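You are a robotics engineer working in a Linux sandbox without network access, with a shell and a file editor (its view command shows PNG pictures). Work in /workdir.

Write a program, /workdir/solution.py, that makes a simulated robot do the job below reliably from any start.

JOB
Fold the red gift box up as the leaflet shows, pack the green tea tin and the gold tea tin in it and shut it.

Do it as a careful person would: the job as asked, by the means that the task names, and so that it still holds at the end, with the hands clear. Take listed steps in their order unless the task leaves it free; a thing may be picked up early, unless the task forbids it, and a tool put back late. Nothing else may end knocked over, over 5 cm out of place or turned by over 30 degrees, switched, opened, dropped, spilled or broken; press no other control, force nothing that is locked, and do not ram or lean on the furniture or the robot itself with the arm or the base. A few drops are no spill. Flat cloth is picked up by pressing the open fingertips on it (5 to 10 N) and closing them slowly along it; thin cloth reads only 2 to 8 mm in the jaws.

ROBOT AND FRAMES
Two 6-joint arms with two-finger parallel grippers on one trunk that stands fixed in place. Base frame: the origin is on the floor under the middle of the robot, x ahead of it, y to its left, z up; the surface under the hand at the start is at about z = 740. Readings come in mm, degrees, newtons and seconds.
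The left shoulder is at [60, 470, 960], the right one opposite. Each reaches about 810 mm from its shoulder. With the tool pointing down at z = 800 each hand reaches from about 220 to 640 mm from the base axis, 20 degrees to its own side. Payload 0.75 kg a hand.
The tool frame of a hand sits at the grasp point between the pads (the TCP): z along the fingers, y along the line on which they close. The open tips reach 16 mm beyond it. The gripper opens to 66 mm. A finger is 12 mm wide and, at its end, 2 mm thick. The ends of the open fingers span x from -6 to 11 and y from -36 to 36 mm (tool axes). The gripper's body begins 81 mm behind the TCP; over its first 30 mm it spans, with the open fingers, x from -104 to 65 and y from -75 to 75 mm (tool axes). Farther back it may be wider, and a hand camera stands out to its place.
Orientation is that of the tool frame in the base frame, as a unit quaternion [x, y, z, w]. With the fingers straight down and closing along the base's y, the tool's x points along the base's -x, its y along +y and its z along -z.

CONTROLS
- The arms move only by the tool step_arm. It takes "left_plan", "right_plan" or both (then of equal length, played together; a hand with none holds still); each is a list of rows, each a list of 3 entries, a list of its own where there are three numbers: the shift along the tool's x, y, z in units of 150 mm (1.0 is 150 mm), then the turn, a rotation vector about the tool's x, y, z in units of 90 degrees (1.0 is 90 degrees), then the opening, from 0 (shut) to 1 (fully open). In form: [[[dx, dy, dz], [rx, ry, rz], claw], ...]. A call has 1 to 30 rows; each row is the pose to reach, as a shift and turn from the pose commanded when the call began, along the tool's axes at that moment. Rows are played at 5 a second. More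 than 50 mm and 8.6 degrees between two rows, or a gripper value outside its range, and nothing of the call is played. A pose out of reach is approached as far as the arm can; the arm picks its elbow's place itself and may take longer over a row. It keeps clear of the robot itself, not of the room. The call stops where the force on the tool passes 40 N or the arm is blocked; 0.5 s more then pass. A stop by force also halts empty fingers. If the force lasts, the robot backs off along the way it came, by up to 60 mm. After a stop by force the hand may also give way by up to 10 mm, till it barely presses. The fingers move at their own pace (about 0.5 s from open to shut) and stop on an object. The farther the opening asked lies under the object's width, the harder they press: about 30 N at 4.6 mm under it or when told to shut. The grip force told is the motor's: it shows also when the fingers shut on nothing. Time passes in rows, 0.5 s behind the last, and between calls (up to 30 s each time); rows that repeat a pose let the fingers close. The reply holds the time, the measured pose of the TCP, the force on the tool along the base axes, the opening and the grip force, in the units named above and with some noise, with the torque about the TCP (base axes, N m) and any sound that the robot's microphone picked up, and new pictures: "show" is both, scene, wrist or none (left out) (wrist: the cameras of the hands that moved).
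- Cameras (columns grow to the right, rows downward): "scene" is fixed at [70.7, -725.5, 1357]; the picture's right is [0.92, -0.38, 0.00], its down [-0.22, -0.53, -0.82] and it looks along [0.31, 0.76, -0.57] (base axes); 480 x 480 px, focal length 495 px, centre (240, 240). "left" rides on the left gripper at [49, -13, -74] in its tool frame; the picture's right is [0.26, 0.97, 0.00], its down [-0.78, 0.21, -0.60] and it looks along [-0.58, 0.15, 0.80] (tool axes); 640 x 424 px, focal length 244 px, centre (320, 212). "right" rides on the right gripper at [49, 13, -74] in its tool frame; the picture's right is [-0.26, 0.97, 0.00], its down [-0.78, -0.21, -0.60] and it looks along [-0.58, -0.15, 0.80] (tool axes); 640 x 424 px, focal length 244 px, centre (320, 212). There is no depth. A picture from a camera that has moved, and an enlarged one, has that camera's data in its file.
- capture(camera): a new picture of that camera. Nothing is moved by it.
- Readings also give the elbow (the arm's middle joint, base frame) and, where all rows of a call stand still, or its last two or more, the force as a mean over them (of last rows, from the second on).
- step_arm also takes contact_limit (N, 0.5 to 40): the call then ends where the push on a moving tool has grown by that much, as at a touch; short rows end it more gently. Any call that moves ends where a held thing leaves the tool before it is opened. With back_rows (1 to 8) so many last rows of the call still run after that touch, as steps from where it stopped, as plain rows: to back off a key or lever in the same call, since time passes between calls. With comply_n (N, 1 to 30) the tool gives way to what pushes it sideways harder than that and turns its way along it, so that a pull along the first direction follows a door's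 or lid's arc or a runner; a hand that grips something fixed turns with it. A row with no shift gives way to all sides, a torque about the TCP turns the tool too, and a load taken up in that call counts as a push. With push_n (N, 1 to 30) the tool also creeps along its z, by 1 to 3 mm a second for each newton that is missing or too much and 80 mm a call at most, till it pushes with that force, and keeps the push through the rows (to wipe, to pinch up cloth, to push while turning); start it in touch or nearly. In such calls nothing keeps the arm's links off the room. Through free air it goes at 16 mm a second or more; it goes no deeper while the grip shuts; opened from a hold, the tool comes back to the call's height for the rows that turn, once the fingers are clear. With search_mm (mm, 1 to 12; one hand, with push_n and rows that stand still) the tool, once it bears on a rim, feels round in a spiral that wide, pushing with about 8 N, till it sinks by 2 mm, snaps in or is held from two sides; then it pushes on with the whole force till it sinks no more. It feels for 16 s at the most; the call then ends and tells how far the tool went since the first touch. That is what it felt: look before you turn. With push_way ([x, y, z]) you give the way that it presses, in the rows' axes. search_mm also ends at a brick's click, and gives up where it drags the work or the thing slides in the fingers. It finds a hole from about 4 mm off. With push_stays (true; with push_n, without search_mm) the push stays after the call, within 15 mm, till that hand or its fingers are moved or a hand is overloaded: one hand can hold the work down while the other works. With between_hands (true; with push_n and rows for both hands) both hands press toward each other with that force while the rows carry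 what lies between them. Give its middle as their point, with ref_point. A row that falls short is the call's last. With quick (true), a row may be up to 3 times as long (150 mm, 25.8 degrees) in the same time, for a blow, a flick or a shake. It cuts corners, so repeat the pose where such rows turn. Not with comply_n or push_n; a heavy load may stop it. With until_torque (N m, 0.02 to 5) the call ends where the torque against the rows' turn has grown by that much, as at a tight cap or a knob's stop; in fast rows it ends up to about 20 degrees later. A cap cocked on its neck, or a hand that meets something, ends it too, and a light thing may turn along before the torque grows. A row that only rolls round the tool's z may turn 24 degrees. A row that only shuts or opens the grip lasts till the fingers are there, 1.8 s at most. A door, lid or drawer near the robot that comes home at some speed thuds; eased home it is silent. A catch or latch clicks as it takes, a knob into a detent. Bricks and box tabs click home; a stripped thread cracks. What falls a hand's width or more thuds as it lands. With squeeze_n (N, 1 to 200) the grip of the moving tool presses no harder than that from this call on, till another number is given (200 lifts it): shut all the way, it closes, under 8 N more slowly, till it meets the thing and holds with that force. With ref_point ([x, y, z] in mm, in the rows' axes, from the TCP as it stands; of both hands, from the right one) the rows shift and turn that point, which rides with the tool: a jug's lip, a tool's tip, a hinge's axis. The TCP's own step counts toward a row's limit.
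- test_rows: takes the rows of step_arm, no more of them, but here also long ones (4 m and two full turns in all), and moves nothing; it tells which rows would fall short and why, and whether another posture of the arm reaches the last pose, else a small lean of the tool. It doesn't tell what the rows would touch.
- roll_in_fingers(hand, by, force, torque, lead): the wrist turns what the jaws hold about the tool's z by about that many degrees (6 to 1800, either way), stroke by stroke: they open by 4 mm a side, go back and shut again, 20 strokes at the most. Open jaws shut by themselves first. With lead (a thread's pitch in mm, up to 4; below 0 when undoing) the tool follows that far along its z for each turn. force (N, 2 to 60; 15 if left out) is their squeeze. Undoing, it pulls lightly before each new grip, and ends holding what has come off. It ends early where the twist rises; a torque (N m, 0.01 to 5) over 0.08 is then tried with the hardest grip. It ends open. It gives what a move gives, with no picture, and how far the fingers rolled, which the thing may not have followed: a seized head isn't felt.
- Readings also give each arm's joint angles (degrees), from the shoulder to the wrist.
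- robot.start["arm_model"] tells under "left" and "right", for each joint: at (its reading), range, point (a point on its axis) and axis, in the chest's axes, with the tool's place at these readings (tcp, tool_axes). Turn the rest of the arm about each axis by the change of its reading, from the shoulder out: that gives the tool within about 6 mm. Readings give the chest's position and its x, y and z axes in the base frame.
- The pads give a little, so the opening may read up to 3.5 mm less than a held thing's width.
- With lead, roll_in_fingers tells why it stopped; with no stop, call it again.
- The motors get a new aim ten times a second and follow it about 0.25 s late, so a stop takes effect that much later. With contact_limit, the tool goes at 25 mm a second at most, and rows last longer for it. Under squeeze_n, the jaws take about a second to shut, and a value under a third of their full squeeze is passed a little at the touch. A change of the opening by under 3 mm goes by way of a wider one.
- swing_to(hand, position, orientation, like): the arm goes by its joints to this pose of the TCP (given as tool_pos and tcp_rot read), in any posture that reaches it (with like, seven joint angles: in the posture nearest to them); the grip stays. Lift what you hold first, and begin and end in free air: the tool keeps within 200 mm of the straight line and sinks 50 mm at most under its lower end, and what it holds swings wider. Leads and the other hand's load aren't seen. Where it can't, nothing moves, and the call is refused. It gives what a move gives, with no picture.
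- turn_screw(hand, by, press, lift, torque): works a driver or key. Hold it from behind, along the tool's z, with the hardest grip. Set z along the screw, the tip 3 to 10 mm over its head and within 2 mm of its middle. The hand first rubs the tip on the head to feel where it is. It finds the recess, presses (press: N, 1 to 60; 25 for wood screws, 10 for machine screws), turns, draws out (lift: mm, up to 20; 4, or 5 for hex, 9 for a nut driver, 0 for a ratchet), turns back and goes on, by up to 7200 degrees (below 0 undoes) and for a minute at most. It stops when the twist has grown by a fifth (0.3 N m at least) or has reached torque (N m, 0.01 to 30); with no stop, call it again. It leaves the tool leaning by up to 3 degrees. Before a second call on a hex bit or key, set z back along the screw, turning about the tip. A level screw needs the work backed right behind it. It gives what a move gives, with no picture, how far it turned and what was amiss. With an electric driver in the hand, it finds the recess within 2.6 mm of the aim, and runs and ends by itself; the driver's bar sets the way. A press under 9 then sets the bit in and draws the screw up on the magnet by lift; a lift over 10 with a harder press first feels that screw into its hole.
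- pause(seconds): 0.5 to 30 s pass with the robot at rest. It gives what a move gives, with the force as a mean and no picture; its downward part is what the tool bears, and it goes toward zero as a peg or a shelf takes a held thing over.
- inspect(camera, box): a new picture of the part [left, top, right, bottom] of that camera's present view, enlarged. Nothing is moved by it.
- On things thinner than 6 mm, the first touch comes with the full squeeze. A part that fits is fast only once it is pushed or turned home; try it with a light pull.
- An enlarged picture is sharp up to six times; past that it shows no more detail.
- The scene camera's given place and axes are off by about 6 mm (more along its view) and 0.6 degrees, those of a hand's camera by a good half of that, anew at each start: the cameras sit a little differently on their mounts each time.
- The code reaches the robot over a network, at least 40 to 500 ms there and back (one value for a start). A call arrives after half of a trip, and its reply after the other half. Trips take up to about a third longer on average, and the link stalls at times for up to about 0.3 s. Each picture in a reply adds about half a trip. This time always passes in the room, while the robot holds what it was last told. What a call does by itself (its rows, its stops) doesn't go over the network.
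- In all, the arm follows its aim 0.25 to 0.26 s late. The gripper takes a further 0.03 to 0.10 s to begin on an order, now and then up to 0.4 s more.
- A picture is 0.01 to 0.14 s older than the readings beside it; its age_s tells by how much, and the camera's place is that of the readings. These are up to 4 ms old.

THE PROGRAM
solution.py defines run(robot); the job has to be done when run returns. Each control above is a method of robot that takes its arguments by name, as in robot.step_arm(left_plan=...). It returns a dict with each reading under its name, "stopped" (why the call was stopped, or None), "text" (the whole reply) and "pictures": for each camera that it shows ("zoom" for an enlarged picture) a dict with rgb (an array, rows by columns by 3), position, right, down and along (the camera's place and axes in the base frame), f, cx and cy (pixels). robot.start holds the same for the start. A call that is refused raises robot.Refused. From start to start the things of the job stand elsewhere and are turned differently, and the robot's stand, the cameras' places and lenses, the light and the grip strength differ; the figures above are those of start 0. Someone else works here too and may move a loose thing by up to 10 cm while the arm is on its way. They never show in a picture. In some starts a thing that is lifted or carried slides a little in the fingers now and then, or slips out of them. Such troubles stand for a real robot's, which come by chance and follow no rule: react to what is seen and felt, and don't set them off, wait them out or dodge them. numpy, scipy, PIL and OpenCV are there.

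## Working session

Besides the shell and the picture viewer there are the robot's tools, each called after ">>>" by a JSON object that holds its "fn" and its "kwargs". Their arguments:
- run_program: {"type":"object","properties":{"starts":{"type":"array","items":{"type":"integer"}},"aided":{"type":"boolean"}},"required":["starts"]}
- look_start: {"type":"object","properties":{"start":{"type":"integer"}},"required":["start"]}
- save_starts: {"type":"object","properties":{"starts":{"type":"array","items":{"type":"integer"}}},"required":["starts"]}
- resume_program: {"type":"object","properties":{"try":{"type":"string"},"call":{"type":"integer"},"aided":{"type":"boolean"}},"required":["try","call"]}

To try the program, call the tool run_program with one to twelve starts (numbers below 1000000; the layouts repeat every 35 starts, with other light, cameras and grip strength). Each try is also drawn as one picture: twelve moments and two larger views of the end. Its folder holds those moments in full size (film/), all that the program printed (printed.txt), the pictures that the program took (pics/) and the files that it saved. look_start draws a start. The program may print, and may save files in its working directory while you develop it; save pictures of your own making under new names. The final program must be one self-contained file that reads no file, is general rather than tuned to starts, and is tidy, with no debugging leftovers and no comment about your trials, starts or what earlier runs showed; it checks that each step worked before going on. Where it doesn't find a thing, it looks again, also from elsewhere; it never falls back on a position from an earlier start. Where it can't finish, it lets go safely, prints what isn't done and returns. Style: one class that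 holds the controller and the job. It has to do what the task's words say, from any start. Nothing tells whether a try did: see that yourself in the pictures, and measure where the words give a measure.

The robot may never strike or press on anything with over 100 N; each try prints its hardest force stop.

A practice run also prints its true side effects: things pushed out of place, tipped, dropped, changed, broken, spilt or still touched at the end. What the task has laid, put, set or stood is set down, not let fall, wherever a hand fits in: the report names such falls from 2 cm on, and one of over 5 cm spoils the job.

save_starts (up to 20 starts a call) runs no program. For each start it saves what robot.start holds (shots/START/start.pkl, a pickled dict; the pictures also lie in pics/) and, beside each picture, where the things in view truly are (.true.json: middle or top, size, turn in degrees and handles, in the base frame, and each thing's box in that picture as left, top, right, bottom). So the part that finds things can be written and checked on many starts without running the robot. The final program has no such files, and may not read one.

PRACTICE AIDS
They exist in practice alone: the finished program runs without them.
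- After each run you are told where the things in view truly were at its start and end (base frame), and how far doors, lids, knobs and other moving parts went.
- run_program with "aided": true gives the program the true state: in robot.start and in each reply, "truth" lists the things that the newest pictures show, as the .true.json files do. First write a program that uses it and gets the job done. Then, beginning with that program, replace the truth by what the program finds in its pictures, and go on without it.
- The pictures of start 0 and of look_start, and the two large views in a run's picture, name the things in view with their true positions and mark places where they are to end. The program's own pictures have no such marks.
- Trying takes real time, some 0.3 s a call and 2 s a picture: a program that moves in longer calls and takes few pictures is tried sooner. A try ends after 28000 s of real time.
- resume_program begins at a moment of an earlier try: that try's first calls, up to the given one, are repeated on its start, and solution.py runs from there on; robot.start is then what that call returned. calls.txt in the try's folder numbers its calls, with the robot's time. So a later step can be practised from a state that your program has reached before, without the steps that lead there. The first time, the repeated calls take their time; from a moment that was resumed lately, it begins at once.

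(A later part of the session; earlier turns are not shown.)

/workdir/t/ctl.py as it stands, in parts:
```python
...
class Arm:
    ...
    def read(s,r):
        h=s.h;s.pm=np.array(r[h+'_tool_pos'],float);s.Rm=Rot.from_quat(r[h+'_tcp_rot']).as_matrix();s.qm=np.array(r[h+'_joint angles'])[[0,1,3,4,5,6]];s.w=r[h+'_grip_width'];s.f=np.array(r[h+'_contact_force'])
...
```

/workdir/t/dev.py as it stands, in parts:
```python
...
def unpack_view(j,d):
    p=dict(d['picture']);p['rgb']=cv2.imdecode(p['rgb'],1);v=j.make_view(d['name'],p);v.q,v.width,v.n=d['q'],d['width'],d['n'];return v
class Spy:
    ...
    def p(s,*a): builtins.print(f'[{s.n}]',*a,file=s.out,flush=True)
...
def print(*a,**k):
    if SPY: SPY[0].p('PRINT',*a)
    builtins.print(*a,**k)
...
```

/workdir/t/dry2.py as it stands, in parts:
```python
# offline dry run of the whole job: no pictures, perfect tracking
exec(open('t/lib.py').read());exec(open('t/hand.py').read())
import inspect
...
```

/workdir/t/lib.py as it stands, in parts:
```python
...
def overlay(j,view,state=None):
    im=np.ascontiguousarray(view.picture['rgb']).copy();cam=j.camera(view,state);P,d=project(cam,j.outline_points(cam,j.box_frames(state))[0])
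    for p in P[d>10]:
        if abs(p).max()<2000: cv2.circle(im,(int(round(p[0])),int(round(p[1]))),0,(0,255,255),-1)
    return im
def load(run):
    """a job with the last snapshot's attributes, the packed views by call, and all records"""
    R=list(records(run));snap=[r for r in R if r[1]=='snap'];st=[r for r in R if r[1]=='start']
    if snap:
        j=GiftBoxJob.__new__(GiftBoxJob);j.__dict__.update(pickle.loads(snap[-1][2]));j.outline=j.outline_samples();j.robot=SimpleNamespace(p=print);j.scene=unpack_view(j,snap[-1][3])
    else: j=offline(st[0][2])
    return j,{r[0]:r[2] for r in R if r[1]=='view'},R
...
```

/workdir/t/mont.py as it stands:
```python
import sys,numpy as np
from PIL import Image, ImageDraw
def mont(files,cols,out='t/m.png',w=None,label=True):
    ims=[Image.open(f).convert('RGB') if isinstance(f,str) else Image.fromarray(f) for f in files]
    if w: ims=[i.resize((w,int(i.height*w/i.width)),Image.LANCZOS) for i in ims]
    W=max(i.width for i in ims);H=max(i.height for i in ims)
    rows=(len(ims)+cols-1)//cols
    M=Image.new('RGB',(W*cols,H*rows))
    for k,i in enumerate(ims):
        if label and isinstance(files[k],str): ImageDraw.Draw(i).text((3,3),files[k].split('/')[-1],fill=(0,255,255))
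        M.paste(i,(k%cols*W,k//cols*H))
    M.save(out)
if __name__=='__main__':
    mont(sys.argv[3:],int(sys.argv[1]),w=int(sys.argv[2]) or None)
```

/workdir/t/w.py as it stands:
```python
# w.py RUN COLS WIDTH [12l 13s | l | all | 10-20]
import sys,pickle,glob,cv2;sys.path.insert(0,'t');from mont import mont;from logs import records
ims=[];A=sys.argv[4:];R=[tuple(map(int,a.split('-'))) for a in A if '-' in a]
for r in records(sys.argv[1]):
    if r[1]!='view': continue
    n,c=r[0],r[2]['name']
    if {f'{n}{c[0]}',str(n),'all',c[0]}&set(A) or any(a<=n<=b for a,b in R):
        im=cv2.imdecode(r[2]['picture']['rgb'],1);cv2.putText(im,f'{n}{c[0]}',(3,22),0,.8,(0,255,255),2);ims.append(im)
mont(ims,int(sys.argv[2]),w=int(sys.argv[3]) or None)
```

```bash
cd /workdir && for d in runs/058*; do echo == $d; grep -E " R |>|Error|PRINT" $d/out.txt | cut -d' ' -f3- | cut -c1-130; done
```

```text
== runs/058_start0
side- f7 l1 a0 0.1 r0 -0.0 z0 1.2 end 15 d -0.0 held [20.1 -6.  -5.3] [24.4 -8.  -9.8]
side- f7 l4 a0 0.0 r0 -0.2 z0 1.4 end 20 d -9.5 SLIP [15.  -2.8 -4. ] [14.5 -8.4 -7.3]
side- f10 l1 a0 0.0 r0 -0.4 z0 1.3 end 18 d 0.4 held [22.5 -5.1 -6.1] [25.5 -7.6 -8.2]
side- f10 l4 a0 1.9 r0 -1.0 z0 1.4 end 19 d -0.2 held [27.9 -6.9 -5.9] [24.4 -6.  -8.8]
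side- f14 l4 a0 4.2 r0 -1.9 z0 3.1 end 19 d -1.2 held [31.2 -6.8 -4.1] [25.1 -6.2 -6.7]
side+ f7 l1 a0 0.2 r0 0.1 z0 1.7 end 11 d 0.3 held [17.7 -9.3 15.1] [ 9.1  0.5 -9. ]
side+ f7 l4 a0 0.0 r0 -0.1 z0 1.7 end 13 d 0.1 held [13.5 -8.7 14.4] [ 8.   0.7 -9.1]
side+ f10 l1 a0 0.0 r0 0.1 z0 1.5 end 12 d 0.2 held [ 19.8 -10.7  15.2] [11.3  1.9 -8.3]
side+ f10 l4 a0 0.0 r0 -0.4 z0 1.6 end 14 d 0.2 held [21.1 -9.8 17. ] [11.4  2.1 -8.9]
side+ f14 l4 a0 0.1 r0 -0.5 z0 1.8 end 13 d 0.1 held [24.4 -8.2 13.6] [14.7  2.7 -7.4]
wing- f7 l1 a0 0.6 r0 -0.1 z0 -0.1 end 16 d -0.1 held [18.5  6.2 -4.9] [ 22.6   9.  -10.3]
wing- f7 l4 a0 1.8 r0 -0.6 z0 0.0 end 20 d -0.1 held [19.4  6.  -5.7] [22.7  7.5 -9.4]
wing- f10 l1 a0 4.7 r0 -0.8 z0 0.3 end 17 d -0.7 held [25.6  6.1 -6.9] [25.4  6.6 -7.9]
wing- f10 l4 a0 6.5 r0 -1.5 z0 1.8 end 19 d -1.3 held [21.2  6.5 -5.3] [22.4  5.9 -7.8]
wing- f14 l4 a0 9.0 r0 -1.1 z0 1.8 end 20 d -2.2 held [27.5  6.5 -5.5] [23.7  3.8 -6.5]
wing+ f7 l1 a0 0.2 r0 -0.4 z0 0.2 end 11 d 0.5 held [16.7  9.8 10.7] [ 8.  -1.1 -9.4]
wing+ f7 l4 a0 0.1 r0 0.1 z0 0.1 end 13 d 0.3 held [15.2  6.5 10.4] [ 7.8 -0.9 -9.5]
wing+ f10 l1 a0 0.1 r0 -0.3 z0 0.2 end 12 d 0.2 held [21.6 11.5 13.4] [ 9.  -0.9 -7.5]
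wing+ f10 l4 a0 0.1 r0 -0.4 z0 0.2 end 14 d 0.3 held [17.9  7.8 12.3] [11.1 -1.8 -7.9]
wing+ f14 l4 a0 0.1 r0 -0.6 z0 -0.0 end 13 d 0.1 held [25.9 13.4 14.8] [14.9 -2.4 -8.1]
flap f7 l1 a0 0.1 r0 -0.8 z0 -1.0 end 14 d 0.6 held [ 17.1 -11.1   8.5] [ 7.   1.7 -9.9]
flap f7 l4 a0 0.1 r0 -0.6 z0 -0.9 end 14 d 0.0 held [12.3 -7.3  7.3] [  8.   -1.  -10.5]
flap f10 l1 a0 0.0 r0 -0.7 z0 -1.0 end 14 d 0.2 held [ 20.6 -11.7   8.7] [11.4 -0.6 -9.3]
flap f10 l4 a0 0.1 r0 -0.8 z0 -1.0 end 15 d 0.3 held [17.4 -6.9  7.1] [11.9 -0.5 -9.1]
flap f14 l4 a0 0.2 r0 -1.0 z0 -1.2 end 13 d 0.4 held [ 24.5 -13.    7. ] [15.9 -0.5 -7.7]
== runs/058_start1
side- f7 l1 a0 0.0 r0 0.5 z0 1.4 end 17 d -0.2 held [14.4 -1.9 -4.4] [22.  -7.9 -8. ]
side- f7 l4 a0 1.3 r0 -0.2 z0 2.3 end 19 d -0.3 held [16.4 -5.1 -5.7] [21.2 -7.7 -8.3]
side- f10 l1 a0 4.2 r0 -0.3 z0 1.6 end 20 d -0.9 held [23.2 -4.5 -3.5] [23.9 -5.8 -6.4]
side- f10 l4 a0 6.9 r0 -0.6 z0 1.9 end 19 d -1.8 held [12.9  0.3 -1.9] [23.9 -5.7 -7.4]
side- f14 l4 a0 8.2 r0 -1.4 z0 4.6 end 17 d -2.4 held [23.7 -5.  -3.1] [23.5 -3.6 -5. ]
side+ f7 l1 a0 0.1 r0 0.3 z0 1.9 end 12 d -0.2 held [15.6 -9.8 16.9] [ 6.5  4.  -8.7]
side+ f7 l4 a0 0.0 r0 -0.9 z0 1.9 end 21 d -5.0 SLIP [ 17.5 -12.6  17.8] [ 0.2 -1.9 -5.3]
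side+ f10 l1 a0 0.0 r0 -1.1 z0 1.8 end 13 d 0.4 held [15.4 -6.3 10.1] [11.5  2.5 -8.2]
side+ f10 l4 a0 0.0 r0 -1.4 z0 1.9 end 14 d 0.3 held [18.3 -7.2 14.4] [ 9.3  2.5 -9. ]
side+ f14 l4 a0 0.1 r0 -1.1 z0 1.7 end 13 d 0.6 held [ 20.6 -12.9  20.4] [14.2  0.8 -8.4]
wing- f7 l1 a0 0.1 r0 0.1 z0 1.4 end 16 d -0.1 held [18.1  5.9 -4.9] [20.2  7.5 -9.3]
wing- f7 l4 a0 1.0 r0 0.0 z0 1.2 end 21 d -0.2 held [16.   3.3 -4.3] [20.5  6.  -8.8]
wing- f10 l1 a0 4.0 r0 -1.0 z0 3.2 end 15 d -0.9 held [18.5  5.7 -5.7] [22.8  7.3 -7.8]
wing- f10 l4 a0 6.1 r0 -0.7 z0 1.1 end 18 d -0.9 held [22.2  5.7 -5.4] [20.6  5.3 -8.5]
wing- f14 l4 a0 7.2 r0 -1.2 z0 1.7 end 22 d -1.7 held [26.6  4.9 -5.8] [24.   2.8 -4.9]
wing+ f7 l1 a0 0.2 r0 -0.4 z0 -0.8 end 26 d -7.6 SLIP [12.5  5.   9. ] [ 1.1  0.8 -6.8]
wing+ f7 l4 a0 0.1 r0 -0.6 z0 -0.7 end 31 d -6.9 SLIP [12.   4.3  6.6] [ 1.2  0.2 -6. ]
wing+ f10 l1 a0 0.1 r0 -0.5 z0 -0.8 end 11 d 0.7 held [18.7  6.6 12.4] [ 7.5 -4.5 -9.7]
wing+ f10 l4 a0 0.1 r0 -0.5 z0 -0.7 end 15 d 0.5 held [15.9  6.7  9.1] [ 9.6 -1.  -9.6]
wing+ f14 l4 a0 0.3 r0 -0.7 z0 -0.4 end 13 d 0.4 held [23.  10.3 16.9] [11.5 -2.6 -9.9]
flap f7 l1 a0 0.1 r0 0.5 z0 -0.5 end 11 d -0.4 held [14.7 -7.8 10.5] [ 7.7  2.6 -9.3]
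flap f7 l4 a0 0.0 r0 -0.0 z0 -0.7 end 14 d -0.3 held [ 17.1 -10.9   8.4] [10.1 -0.6 -8.7]
flap f10 l1 a0 0.1 r0 -0.2 z0 -0.9 end 13 d -0.1 held [17.5 -8.3  7.5] [10.9 -1.3 -8.6]
flap f10 l4 a0 0.1 r0 -0.2 z0 -0.7 end 16 d -0.2 held [20.2 -8.2  9.1] [13.5 -0.2 -7.9]
 > stopped in row 9 (left hand): the force on the tool passed its limit at 40 N (the readings are from after the stop); the comman
flap 14 a move was stopped
== runs/058_start16
side- f7 l1 a0 0.0 r0 -0.4 z0 1.0 end 16 d 0.4 held [23.7 -8.3 -4.6] [ 24.2  -8.7 -10.8]
side- f7 l4 a0 0.1 r0 -0.3 z0 1.3 end 19 d -7.1 SLIP [21.8 -7.4 -5.3] [13.5 -8.2 -7.3]
side- f10 l1 a0 0.4 r0 -0.5 z0 1.9 end 19 d 0.2 held [28.7 -9.4 -6.6] [25.8 -9.6 -8.9]
side- f10 l4 a0 4.9 r0 -1.1 z0 1.9 end 17 d -0.8 held [ 8.8  2.1 -2.4] [ 22.2  -5.3 -10. ]
side- f14 l4 a0 5.5 r0 -1.9 z0 3.5 end 18 d -1.5 held [31.5 -8.3 -4.1] [23.7 -4.3 -6.6]
side+ f7 l1 a0 0.0 r0 -0.6 z0 -1.0 end 14 d 0.9 held [15.3 -6.9  8.3] [  6.5   2.1 -10.3]
side+ f7 l4 a0 -1.1 r0 -0.7 z0 -1.1 end 16 d 0.6 held [18.  -9.7 13.4] [ 9.   1.  -9.5]
side+ f10 l1 a0 -0.2 r0 -1.0 z0 -1.0 end 14 d 0.8 held [ 19.7 -11.   12.2] [12.2  2.3 -8. ]
side+ f10 l4 a0 0.5 r0 -0.7 z0 -0.0 end 15 d 0.3 held [18.9 -6.3  7.8] [  9.3   0.1 -10.3]
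side+ f14 l4 a0 2.0 r0 -1.6 z0 -0.6 end 16 d 0.7 held [22.2 -8.4 13.4] [16.1 -0.2 -7.4]
wing- f7 l1 a0 0.1 r0 -0.6 z0 -1.4 end 21 d 0.5 held [21.9  7.9 -6.6] [22.1  9.4 -7.7]
wing- f7 l4 a0 4.1 r0 -1.2 z0 -1.0 end 21 d -0.1 held [21.9  8.7 -5.7] [19.6  7.5 -8.7]
wing- f10 l1 a0 6.8 r0 -1.8 z0 2.1 end 17 d -1.7 held [25.1  5.8 -5.6] [21.   5.2 -6.3]
wing- f10 l4 a0 8.9 r0 -1.8 z0 2.4 end 19 d -2.7 SLIP [24.6  6.5 -5.4] [19.9  6.1 -7.8]
wing- f14 l4 a0 10.9 r0 -2.7 z0 3.1 end 19 d -3.3 SLIP [20.6  3.2 -4.9] [20.   4.2 -6.4]
wing+ f7 l1 a0 0.1 r0 0.5 z0 -2.4 end 13 d 0.6 held [15.5  6.9  7.6] [  7.6  -3.  -10.9]
wing+ f7 l4 a0 -0.8 r0 0.1 z0 -1.8 end 34 d -8.6 SLIP [14.9  7.   7.1] [ 0.1  0.4 -6.8]
wing+ f10 l1 a0 0.2 r0 -0.3 z0 -2.6 end 13 d 0.5 held [17.2  7.8  8.8] [  9.2  -3.6 -10.1]
wing+ f10 l4 a0 -0.9 r0 -0.6 z0 -2.4 end 16 d 1.0 held [12.9  5.1  5.2] [  9.9  -0.9 -10.3]
wing+ f14 l4 a0 -0.8 r0 -0.6 z0 -2.7 end 14 d 0.6 held [20.8  5.8 10.2] [15.7 -1.4 -8.1]
flap f7 l1 a0 0.2 r0 -0.7 z0 -1.3 end 10 d 0.1 held [13.5 -7.9  8. ] [ 7.6  0.  -9.4]
flap f7 l4 a0 0.1 r0 -0.7 z0 -1.5 end 14 d 0.3 held [ 16.8 -11.8   7.3] [ 9.8 -3.  -9.4]
flap f10 l1 a0 0.1 r0 -0.6 z0 -1.6 end 13 d 0.1 held [18.3 -9.4  5.4] [10.1  1.3 -9.2]
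flap f10 l4 a0 0.4 r0 -0.9 z0 -1.4 end 15 d 0.2 held [18.4 -9.4  6.4] [11.6 -1.4 -8.9]
flap f14 l4 a0 0.9 r0 -0.7 z0 -1.5 end 15 d 0.0 held [20.4 -6.   8.6] [16.5 -2.5 -8. ]
== runs/058_start7
side+ f7 l1 a0 0.1 r0 0.3 z0 1.5 end 17 d -0.2 held [24.4  9.7 -4.7] [25.1 11.9 -8.6]
side+ f7 l4 a0 1.8 r0 -1.0 z0 1.8 end 19 d -0.3 held [26.  12.2 -6. ] [23.8 11.4 -8.7]
side+ f10 l1 a0 4.1 r0 -1.0 z0 1.5 end 19 d -0.8 held [20.8  4.7 -3.6] [20.5  6.6 -6.3]
side+ f10 l4 a0 6.9 r0 -1.0 z0 1.6 end 19 d -1.7 held [11.1 -0.9 -3.1] [24.6  7.2 -7.9]
side+ f14 l4 a0 8.1 r0 -2.1 z0 4.8 end 18 d -2.5 held [22.3  4.4 -3.3] [24.7  7.3 -6.4]
side- f7 l1 a0 0.1 r0 -0.5 z0 1.2 end 13 d 0.6 held [16.5 11.2 13.2] [ 8.8 -3.9 -8.4]
side- f7 l4 a0 0.0 r0 -0.7 z0 1.2 end 13 d 0.6 held [14.4  9.1 11.1] [10.  -0.6 -8.9]
side- f10 l1 a0 0.0 r0 -1.0 z0 1.5 end 12 d 0.4 held [20.4 13.7 16.8] [10.2 -4.3 -8.6]
side- f10 l4 a0 0.0 r0 -0.2 z0 1.1 end 14 d 0.1 held [18.   9.8 12.2] [ 9.1 -4.8 -8.4]
side- f14 l4 a0 0.0 r0 -0.2 z0 1.3 end 13 d 0.0 held [27.4 15.9 19.6] [14.9 -5.8 -8.7]
wing+ f7 l1 a0 0.2 r0 -0.0 z0 0.8 end 17 d -0.1 held [20.8 -5.7 -4.1] [20.2 -8.4 -8.8]
wing+ f7 l4 a0 1.9 r0 -0.3 z0 0.5 end 17 d 0.1 held [21.2 -7.5 -5. ] [ 19.9  -5.1 -10.7]
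wing+ f10 l1 a0 2.8 r0 -0.8 z0 1.2 end 19 d -0.3 held [25.9 -7.9 -5.2] [21.1 -8.4 -7.4]
wing+ f10 l4 a0 6.1 r0 -0.7 z0 1.6 end 20 d -1.8 held [24.3 -6.4 -6.2] [22.2 -5.5 -6.9]
wing+ f14 l4 a0 8.9 r0 -1.2 z0 0.2 end 20 d -1.5 held [17.3  0.9 -3.4] [21.  -3.2 -6.8]
wing- f7 l1 a0 0.2 r0 -0.6 z0 -1.0 end 13 d 0.8 held [ 15.7 -12.8  16.1] [  6.4   3.9 -10.2]
wing- f7 l4 a0 0.1 r0 -0.1 z0 -0.7 end 28 d -6.9 SLIP [13.7 -7.2  9.6] [ 1.5 -0.7 -6. ]
wing- f10 l1 a0 0.1 r0 -0.6 z0 -0.3 end 13 d 0.4 held [ 19.5 -10.8  11.7] [10.2  1.9 -9.6]
wing- f10 l4 a0 0.1 r0 -0.7 z0 -0.6 end 14 d 0.6 held [15.1 -9.6 15.9] [  6.8   5.8 -11.2]
wing- f14 l4 a0 0.4 r0 -0.3 z0 -0.7 end 14 d 0.3 held [ 25.2 -11.7  15.4] [14.8  2.5 -6.6]
flap f7 l1 a0 0.1 r0 -0.1 z0 -0.9 end 12 d -0.0 held [17.3  9.2  8.1] [ 8.2  0.9 -8.7]
flap f7 l4 a0 0.0 r0 -0.4 z0 -0.8 end 18 d 0.1 held [18.  11.2  8.3] [ 8.4 -0.5 -8.4]
flap f10 l1 a0 2.5 r0 0.3 z0 -1.3 end 13 d -0.3 held [23.3 10.5  8.1] [12.1  1.  -7. ]
flap f10 l4 a0 2.8 r0 0.2 z0 -1.2 end 16 d -0.7 held [22.2  9.6  6.5] [13.7  1.5 -8.8]
 > stopped in row 9 (right hand): the force on the tool passed its limit at 40 N (the readings are from after the stop); the comma
flap 14 a move was stopped
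```

```bash
cd /workdir
python3 - <<'EOF'
import json,glob,numpy as np
for s in range(35):
    T={}
    for f in glob.glob(f'shots/{s}/**/*.true.json',recursive=True):
        d=json.load(open(f));d=d if isinstance(d,list) else d.get('things',d)
        for x in d: T[x['name']]=x
    o=[]
    for c,sy in(('green',470),('gold',-470)):
        t=T.get(c+' tea tin')
        if t: p=t['centre'];o.append(f"{c} {p[0]:.0f},{p[1]:.0f},{t['yaw']:.0f} d{np.hypot(p[0]-60,p[1]-sy):.0f}")
    print(s,*o,sep=' | ')
EOF
python3 t/w.py 055_start1 3 520 15-27
```

```text
0 | green 336,382,-30 d290 | gold 461,-327,148 d426
1 | green 426,444,-88 d367 | gold 410,-269,138 d404
2 | green 386,447,95 d327 | gold 395,-309,-71 d372
3 | green 439,320,-32 d408 | gold 420,-405,-52 d366
4 | green 471,379,92 d421 | gold 509,-359,-59 d463
5 | green 416,340,-79 d379 | gold 440,-398,-87 d387
6 | green 554,363,-64 d505 | gold 410,-311,96 d384
7 | green 356,403,21 d303 | gold 442,-328,-161 d408
8 | green 624,340,-129 d579 | gold 399,-350,-166 d360
9 | green 540,417,-119 d483 | gold 394,-279,65 d385
10 | green 485,331,-26 d447 | gold 523,-404,131 d468
11 | green 372,327,148 d343 | gold 425,-402,140 d371
12 | green 485,372,-142 d436 | gold 613,-256,-20 d593
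13 | green 440,383,70 d390 | gold 649,-273,160 d621
14 | green 331,370,-144 d289 | gold 450,-376,7 d401
15 | green 327,466,-126 d267 | gold 426,-259,144 d422
16 | green 457,379,33 d407 | gold 465,-325,124 d430
17 | green 358,330,93 d329 | gold 437,-423,-29 d380
18 | green 445,325,108 d411 | gold 561,-391,103 d507
19 | green 381,365,143 d338 | gold 414,-329,49 d381
20 | green 448,414,9 d392 | gold 564,-257,115 d547
21 | green 434,421,11 d377 | gold 395,-281,150 d385
22 | green 362,380,75 d315 | gold 417,-313,83 d390
23 | green 413,347,-76 d374 | gold 490,-331,53 d452
24 | green 434,468,15 d374 | gold 358,-303,85 d342
25 | green 501,387,100 d449 | gold 618,-330,-164 d575
26 | green 341,361,-159 d301 | gold 578,-324,162 d538
27 | green 356,381,62 d309 | gold 441,-339,176 d403
28 | green 577,379,116 d525 | gold 551,-297,106 d521
29 | green 520,373,-108 d470 | gold 460,-363,-96 d414
30 | green 425,360,16 d381 | gold 427,-331,-119 d392
31 | green 436,419,-25 d379 | gold 620,-249,-180 d602
32 | green 326,264,48 d336 | gold 324,-498,46 d265
33 | green 591,325,68 d550 | gold 491,-334,-14 d452
34 | green 371,437,113 d313 | gold 421,-312,40 d394
```

View /workdir/t/m.png

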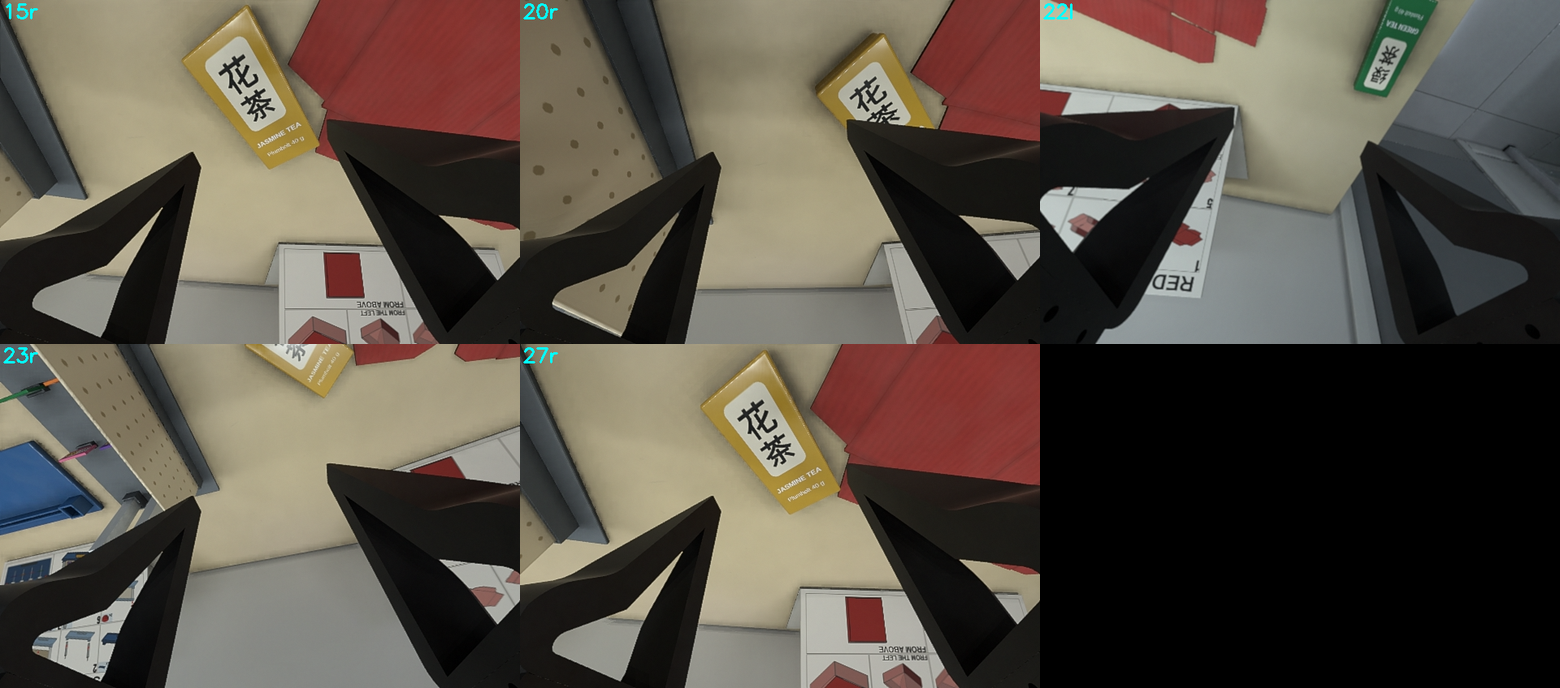

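```bash
cd /workdir && for d in runs/055_start{0,4,7,13,16}; do echo == $d; grep -E "TIN" $d/out.txt | cut -c1-100 | awk '{print $1,$3,$4,$5,$7,$10,$11,$12,$13}' | tr '\n' ';' | cut -c1-1100; echo; done
```

```text
== runs/055_start0
[12] green [336.0, 382.0, -30.0 None TIN MISS ;[12] gold [461.0, -327.0, 148.0 [ 0.2 -2. 0.2];[15] green [336.0, 382.0, -30.0 [1. 0.2 0.2] ;[17] gold [461.0, -327.0, 148.0 [-0.2 -2.5 0.2] ;[22] gold [459.0, -354.0, 148.0 [ 0.8 -2.2 0.2];

== runs/055_start4
[12] green [471.0, 379.0, 92.0 [0.8 0.5 0.2] ;[12] gold [509.0, -359.0, -59.0 [ 1.2 2.2 -0.5];[203] green [471.0, 379.0, 92.0 [3. 1. 3.8] ;[205] green [471.0, 379.0, 92.0 [3. 1. 3.8] ;[218] green [434.0, 2.0, -3.0 [ 3. -5. 0.5];[225] gold [509.0, -359.0, -59.0 [ 1.5 -0.8 -0.5];[227] gold [509.0, -359.0, -59.0 [-0.2 -1.2 -0.2] ;[241] green [444.0, 3.0, -4.0 [ 3.8 -5. 0.2];[241] gold [374.0, 2.0, -3.0 [ 2. -4.5 -0.2];

== runs/055_start7
[13] green [356.0, 403.0, 21.0 None TIN MISS ;[13] gold [442.0, -328.0, -161.0 [ 3.5 -1. 1.;[16] green [356.0, 403.0, 21.0 [ 1.8 -3.5 -0.5];[18] green [356.0, 403.0, 21.0 [ 3.8 -2.2 0.;[23] green [357.0, 412.0, 20.0 [ 3.2 -1.8 0.5];[223] green [357.0, 412.0, 20.0 [ 5.8 -1.8 0.8];[225] green [357.0, 412.0, 20.0 [ 5. -1.5 1.;[239] green [364.0, 7.0, 1.0 [6.8 3.2 0. ];[247] gold [442.0, -328.0, -161.0 [ 7.5 -1. 0.;[249] gold [442.0, -328.0, -161.0 [ 7.5 0. -0.5];[262] gold [429.0, 3.0, -179.0 [6.2 2.8 0.5] ;[262] green [357.0, 8.0, -1.0 [7.2 3. 0. ];

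== runs/055_start13
[12] green [440.0, 383.0, 70.0 [-0.5 -1.5 0.5] ;[12] gold [649.0, -273.0, 160.0 [1. 0. 0.5] ;[210] green [440.0, 383.0, 70.0 [ 1.5 -3.2 0.;[212] green [440.0, 383.0, 70.0 [ 3. -3.5 0.8];[225] green [439.0, 5.0, -1.0 [ 0. -6.8 0.8];[232] gold [649.0, -273.0, 160.0 [-0.5 -2.2 -2. ];[237] gold [532.0, -273.0, 160.0 [ 1.2 -3. 0.;[239] gold [532.0, -273.0, 160.0 [ 0. -3. 0.5];[241] gold [532.0, -273.0, 160.0 [ 0.5 -1.5 -0.2];[255] green [447.0, 7.0, 1.0 [ 0.5 -7.2 0.5];[255] gold [378.0, 3.0, 178.0 [ 0.5 -5.2 0.2];

== runs/055_start16
[13] green [457.0, 379.0, 33.0 [ 3.8 -3.2 -0.5];[13] gold [465.0, -325.0, 124.0 None TIN MISS ;[16] gold [465.0, -325.0, 124.0 [ 2.8 -0.8 0.;[18] green [457.0, 379.0, 33.0 [ 5. -2.8 0.2];[23] green [455.0, 385.0, 32.0 [ 5.8 -3. 0.5];
```

```bash
cd /workdir && cat t/w.py | head -30; python3 t/w.py 055_start0 3 520 192l
```

```text
# w.py RUN COLS WIDTH [12l 13s | l | all | 10-20]
import sys,pickle,glob,cv2;sys.path.insert(0,'t');from mont import mont;from logs import records
ims=[];A=sys.argv[4:];R=[tuple(map(int,a.split('-'))) for a in A if '-' in a]
for r in records(sys.argv[1]):
    if r[1]!='view': continue
    n,c=r[0],r[2]['name']
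    if {f'{n}{c[0]}',str(n),'all',c[0]}&set(A) or any(a<=n<=b for a,b in R):
        im=cv2.imdecode(r[2]['picture']['rgb'],1);cv2.putText(im,f'{n}{c[0]}',(3,22),0,.8,(0,255,255),2);ims.append(im)
mont(ims,int(sys.argv[2]),w=int(sys.argv[3]) or None)Traceback (most recent call last):
  File "/workdir/t/w.py", line 9, in <module>
    mont(ims,int(sys.argv[2]),w=int(sys.argv[3]) or None)
    ~~~~^^^^^^^^^^^^^^^^^^^^^^^^^^^^^^^^^^^^^^^^^^^^^^^^^
  File "/workdir/t/mont.py", line 6, in mont
    W=max(i.width for i in ims);H=max(i.height for i in ims)
ValueError: max() iterable argument is empty
```

View /workdir/t/m.png

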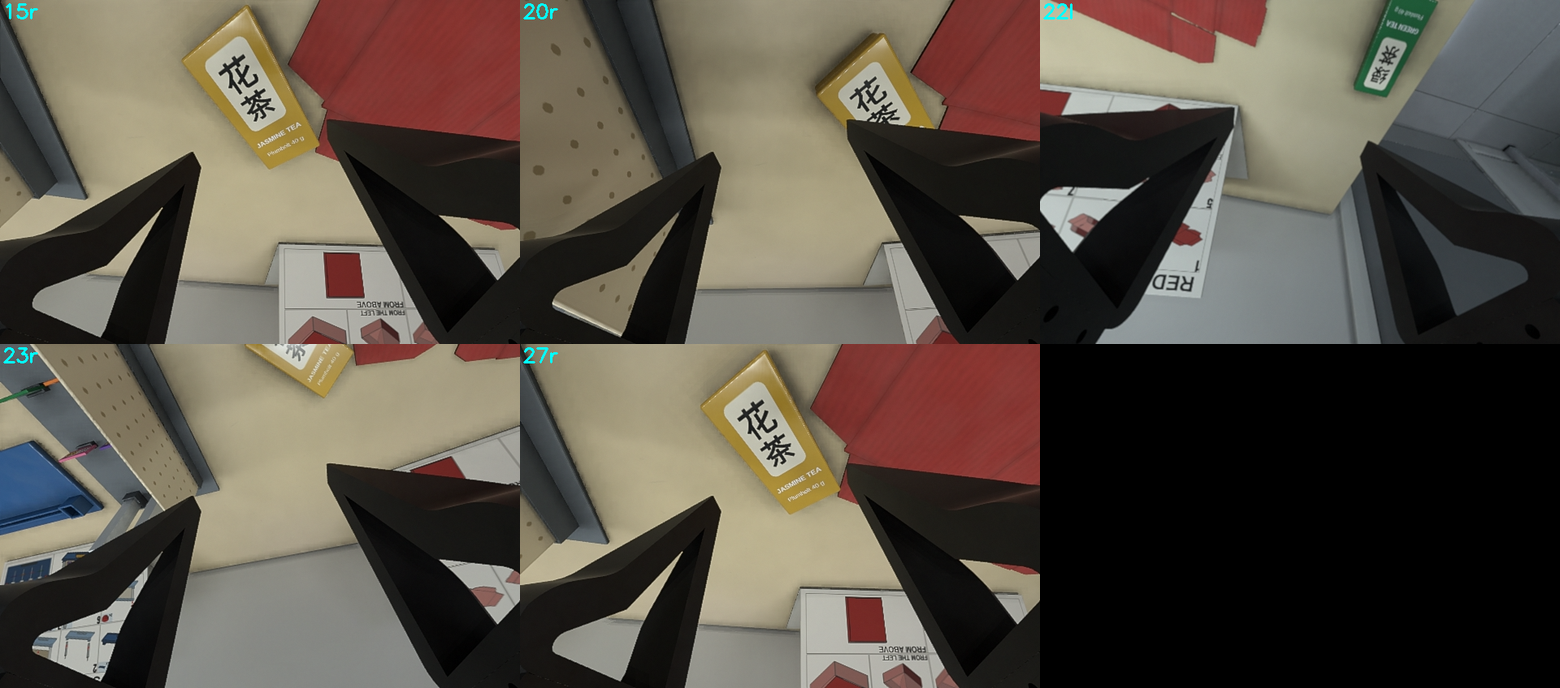

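```bash
cd /workdir && cat > t/lk.py <<'EOF'
# lk.py RUN CALL [e]: the views of a look with the estimate drawn in (e: evidence too)
exec(open('t/lib.py').read())
j,V,R=load(sys.argv[1]);r=[r for r in R if r[1]=='look' and r[0]==int(sys.argv[2])][0]
views=[unpack_view(j,V[n]) for n in r[5]];ims=[overlay(j,v,r[7]) for v in views]
if len(sys.argv)>3: ims+=[np.repeat((127+127*v.card).astype('u1')[...,None],3,2) for v in views]
mont(ims,3,w=520)
EOF
python3 t/lk.py 055_start0 192 e
```

```text
(no output)
```

View /workdir/t/m.png

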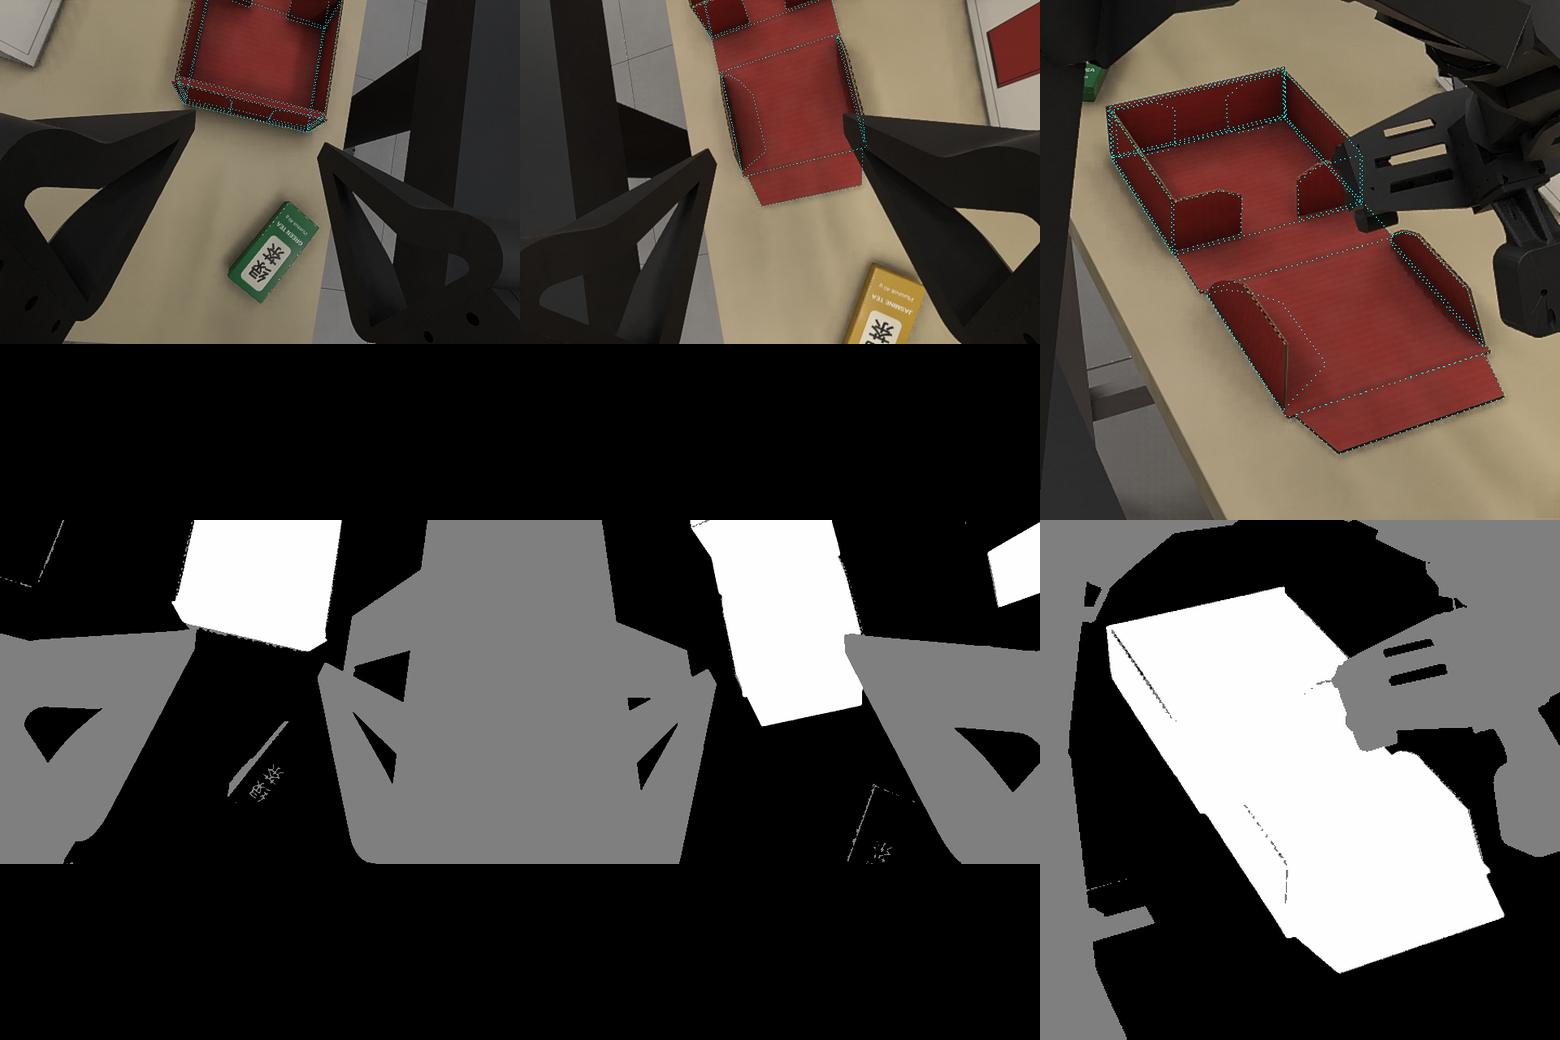

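```bash
cd /workdir && ls shots/32/pics; python3 t/mont.py 3 520 shots/32/pics/*.png; python3 - <<'EOF'
import json,glob,numpy as np
for s in range(35):
    T={}
    for f in glob.glob(f'shots/{s}/**/*.true.json',recursive=True):
        d=json.load(open(f));d=d if isinstance(d,list) else d.get('things',d)
        for x in d: T[x['name']]=x
    l=T.get('gift box leaflet');b=T['red gift box']
    print(s,b['centre'][:2],b['yaw'],l and (l['centre'],l['yaw'],l.get('size'),l.get('tilt')) if s in(32,0,1,7) else l and l['centre'][:2]+[l['yaw']],end=' | ')
EOF
```

```text
000_left.json
000_left.png
000_left.true.json
000_right.json
000_right.png
000_right.true.json
000_scene.json
000_scene.png
000_scene.true.json
0 [465.0, 137.0] 146.0 None | 1 [364.0, 83.0] 171.0 None | 2 [389.0, 148.0] 142.0 None | 3 [358.0, 69.0] 152.0 None | 4 [423.0, 35.0] 180.0 None | 5 [419.0, -14.0] 171.0 None | 6 [443.0, 105.0] -168.0 None | 7 [382.0, 0.0] -5.0 None | 8 [477.0, -16.0] -161.0 None | 9 [441.0, 14.0] -6.0 None | 10 [387.0, -73.0] 154.0 None | 11 [375.0, 49.0] -149.0 None | 12 [450.0, 48.0] -175.0 None | 13 [455.0, 92.0] -167.0 None | 14 [382.0, 48.0] -168.0 None | 15 [380.0, 175.0] -179.0 None | 16 [498.0, 116.0] 179.0 None | 17 [421.0, 61.0] -176.0 None | 18 [392.0, 44.0] 156.0 None | 19 [472.0, 107.0] 163.0 None | 20 [405.0, 147.0] 160.0 None | 21 [412.0, 149.0] 141.0 None | 22 [401.0, 52.0] 143.0 None | 23 [396.0, 77.0] -168.0 None | 24 [512.0, 201.0] 178.0 None | 25 [444.0, 74.0] -180.0 None | 26 [425.0, 115.0] -165.0 None | 27 [472.0, -23.0] 14.0 None | 28 [441.0, 95.0] 163.0 None | 29 [489.0, -18.0] 9.0 None | 30 [463.0, 29.0] -171.0 None | 31 [436.0, 92.0] 170.0 None | 32 [318.0, -75.0] 143.0 ([613.0, 9.0, 873.0], -88.0, [420.0, 193.0, 265.0], 0) | 33 [400.0, 60.0] 150.0 None | 34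 [410.0, 104.0] 179.0 None | 
```

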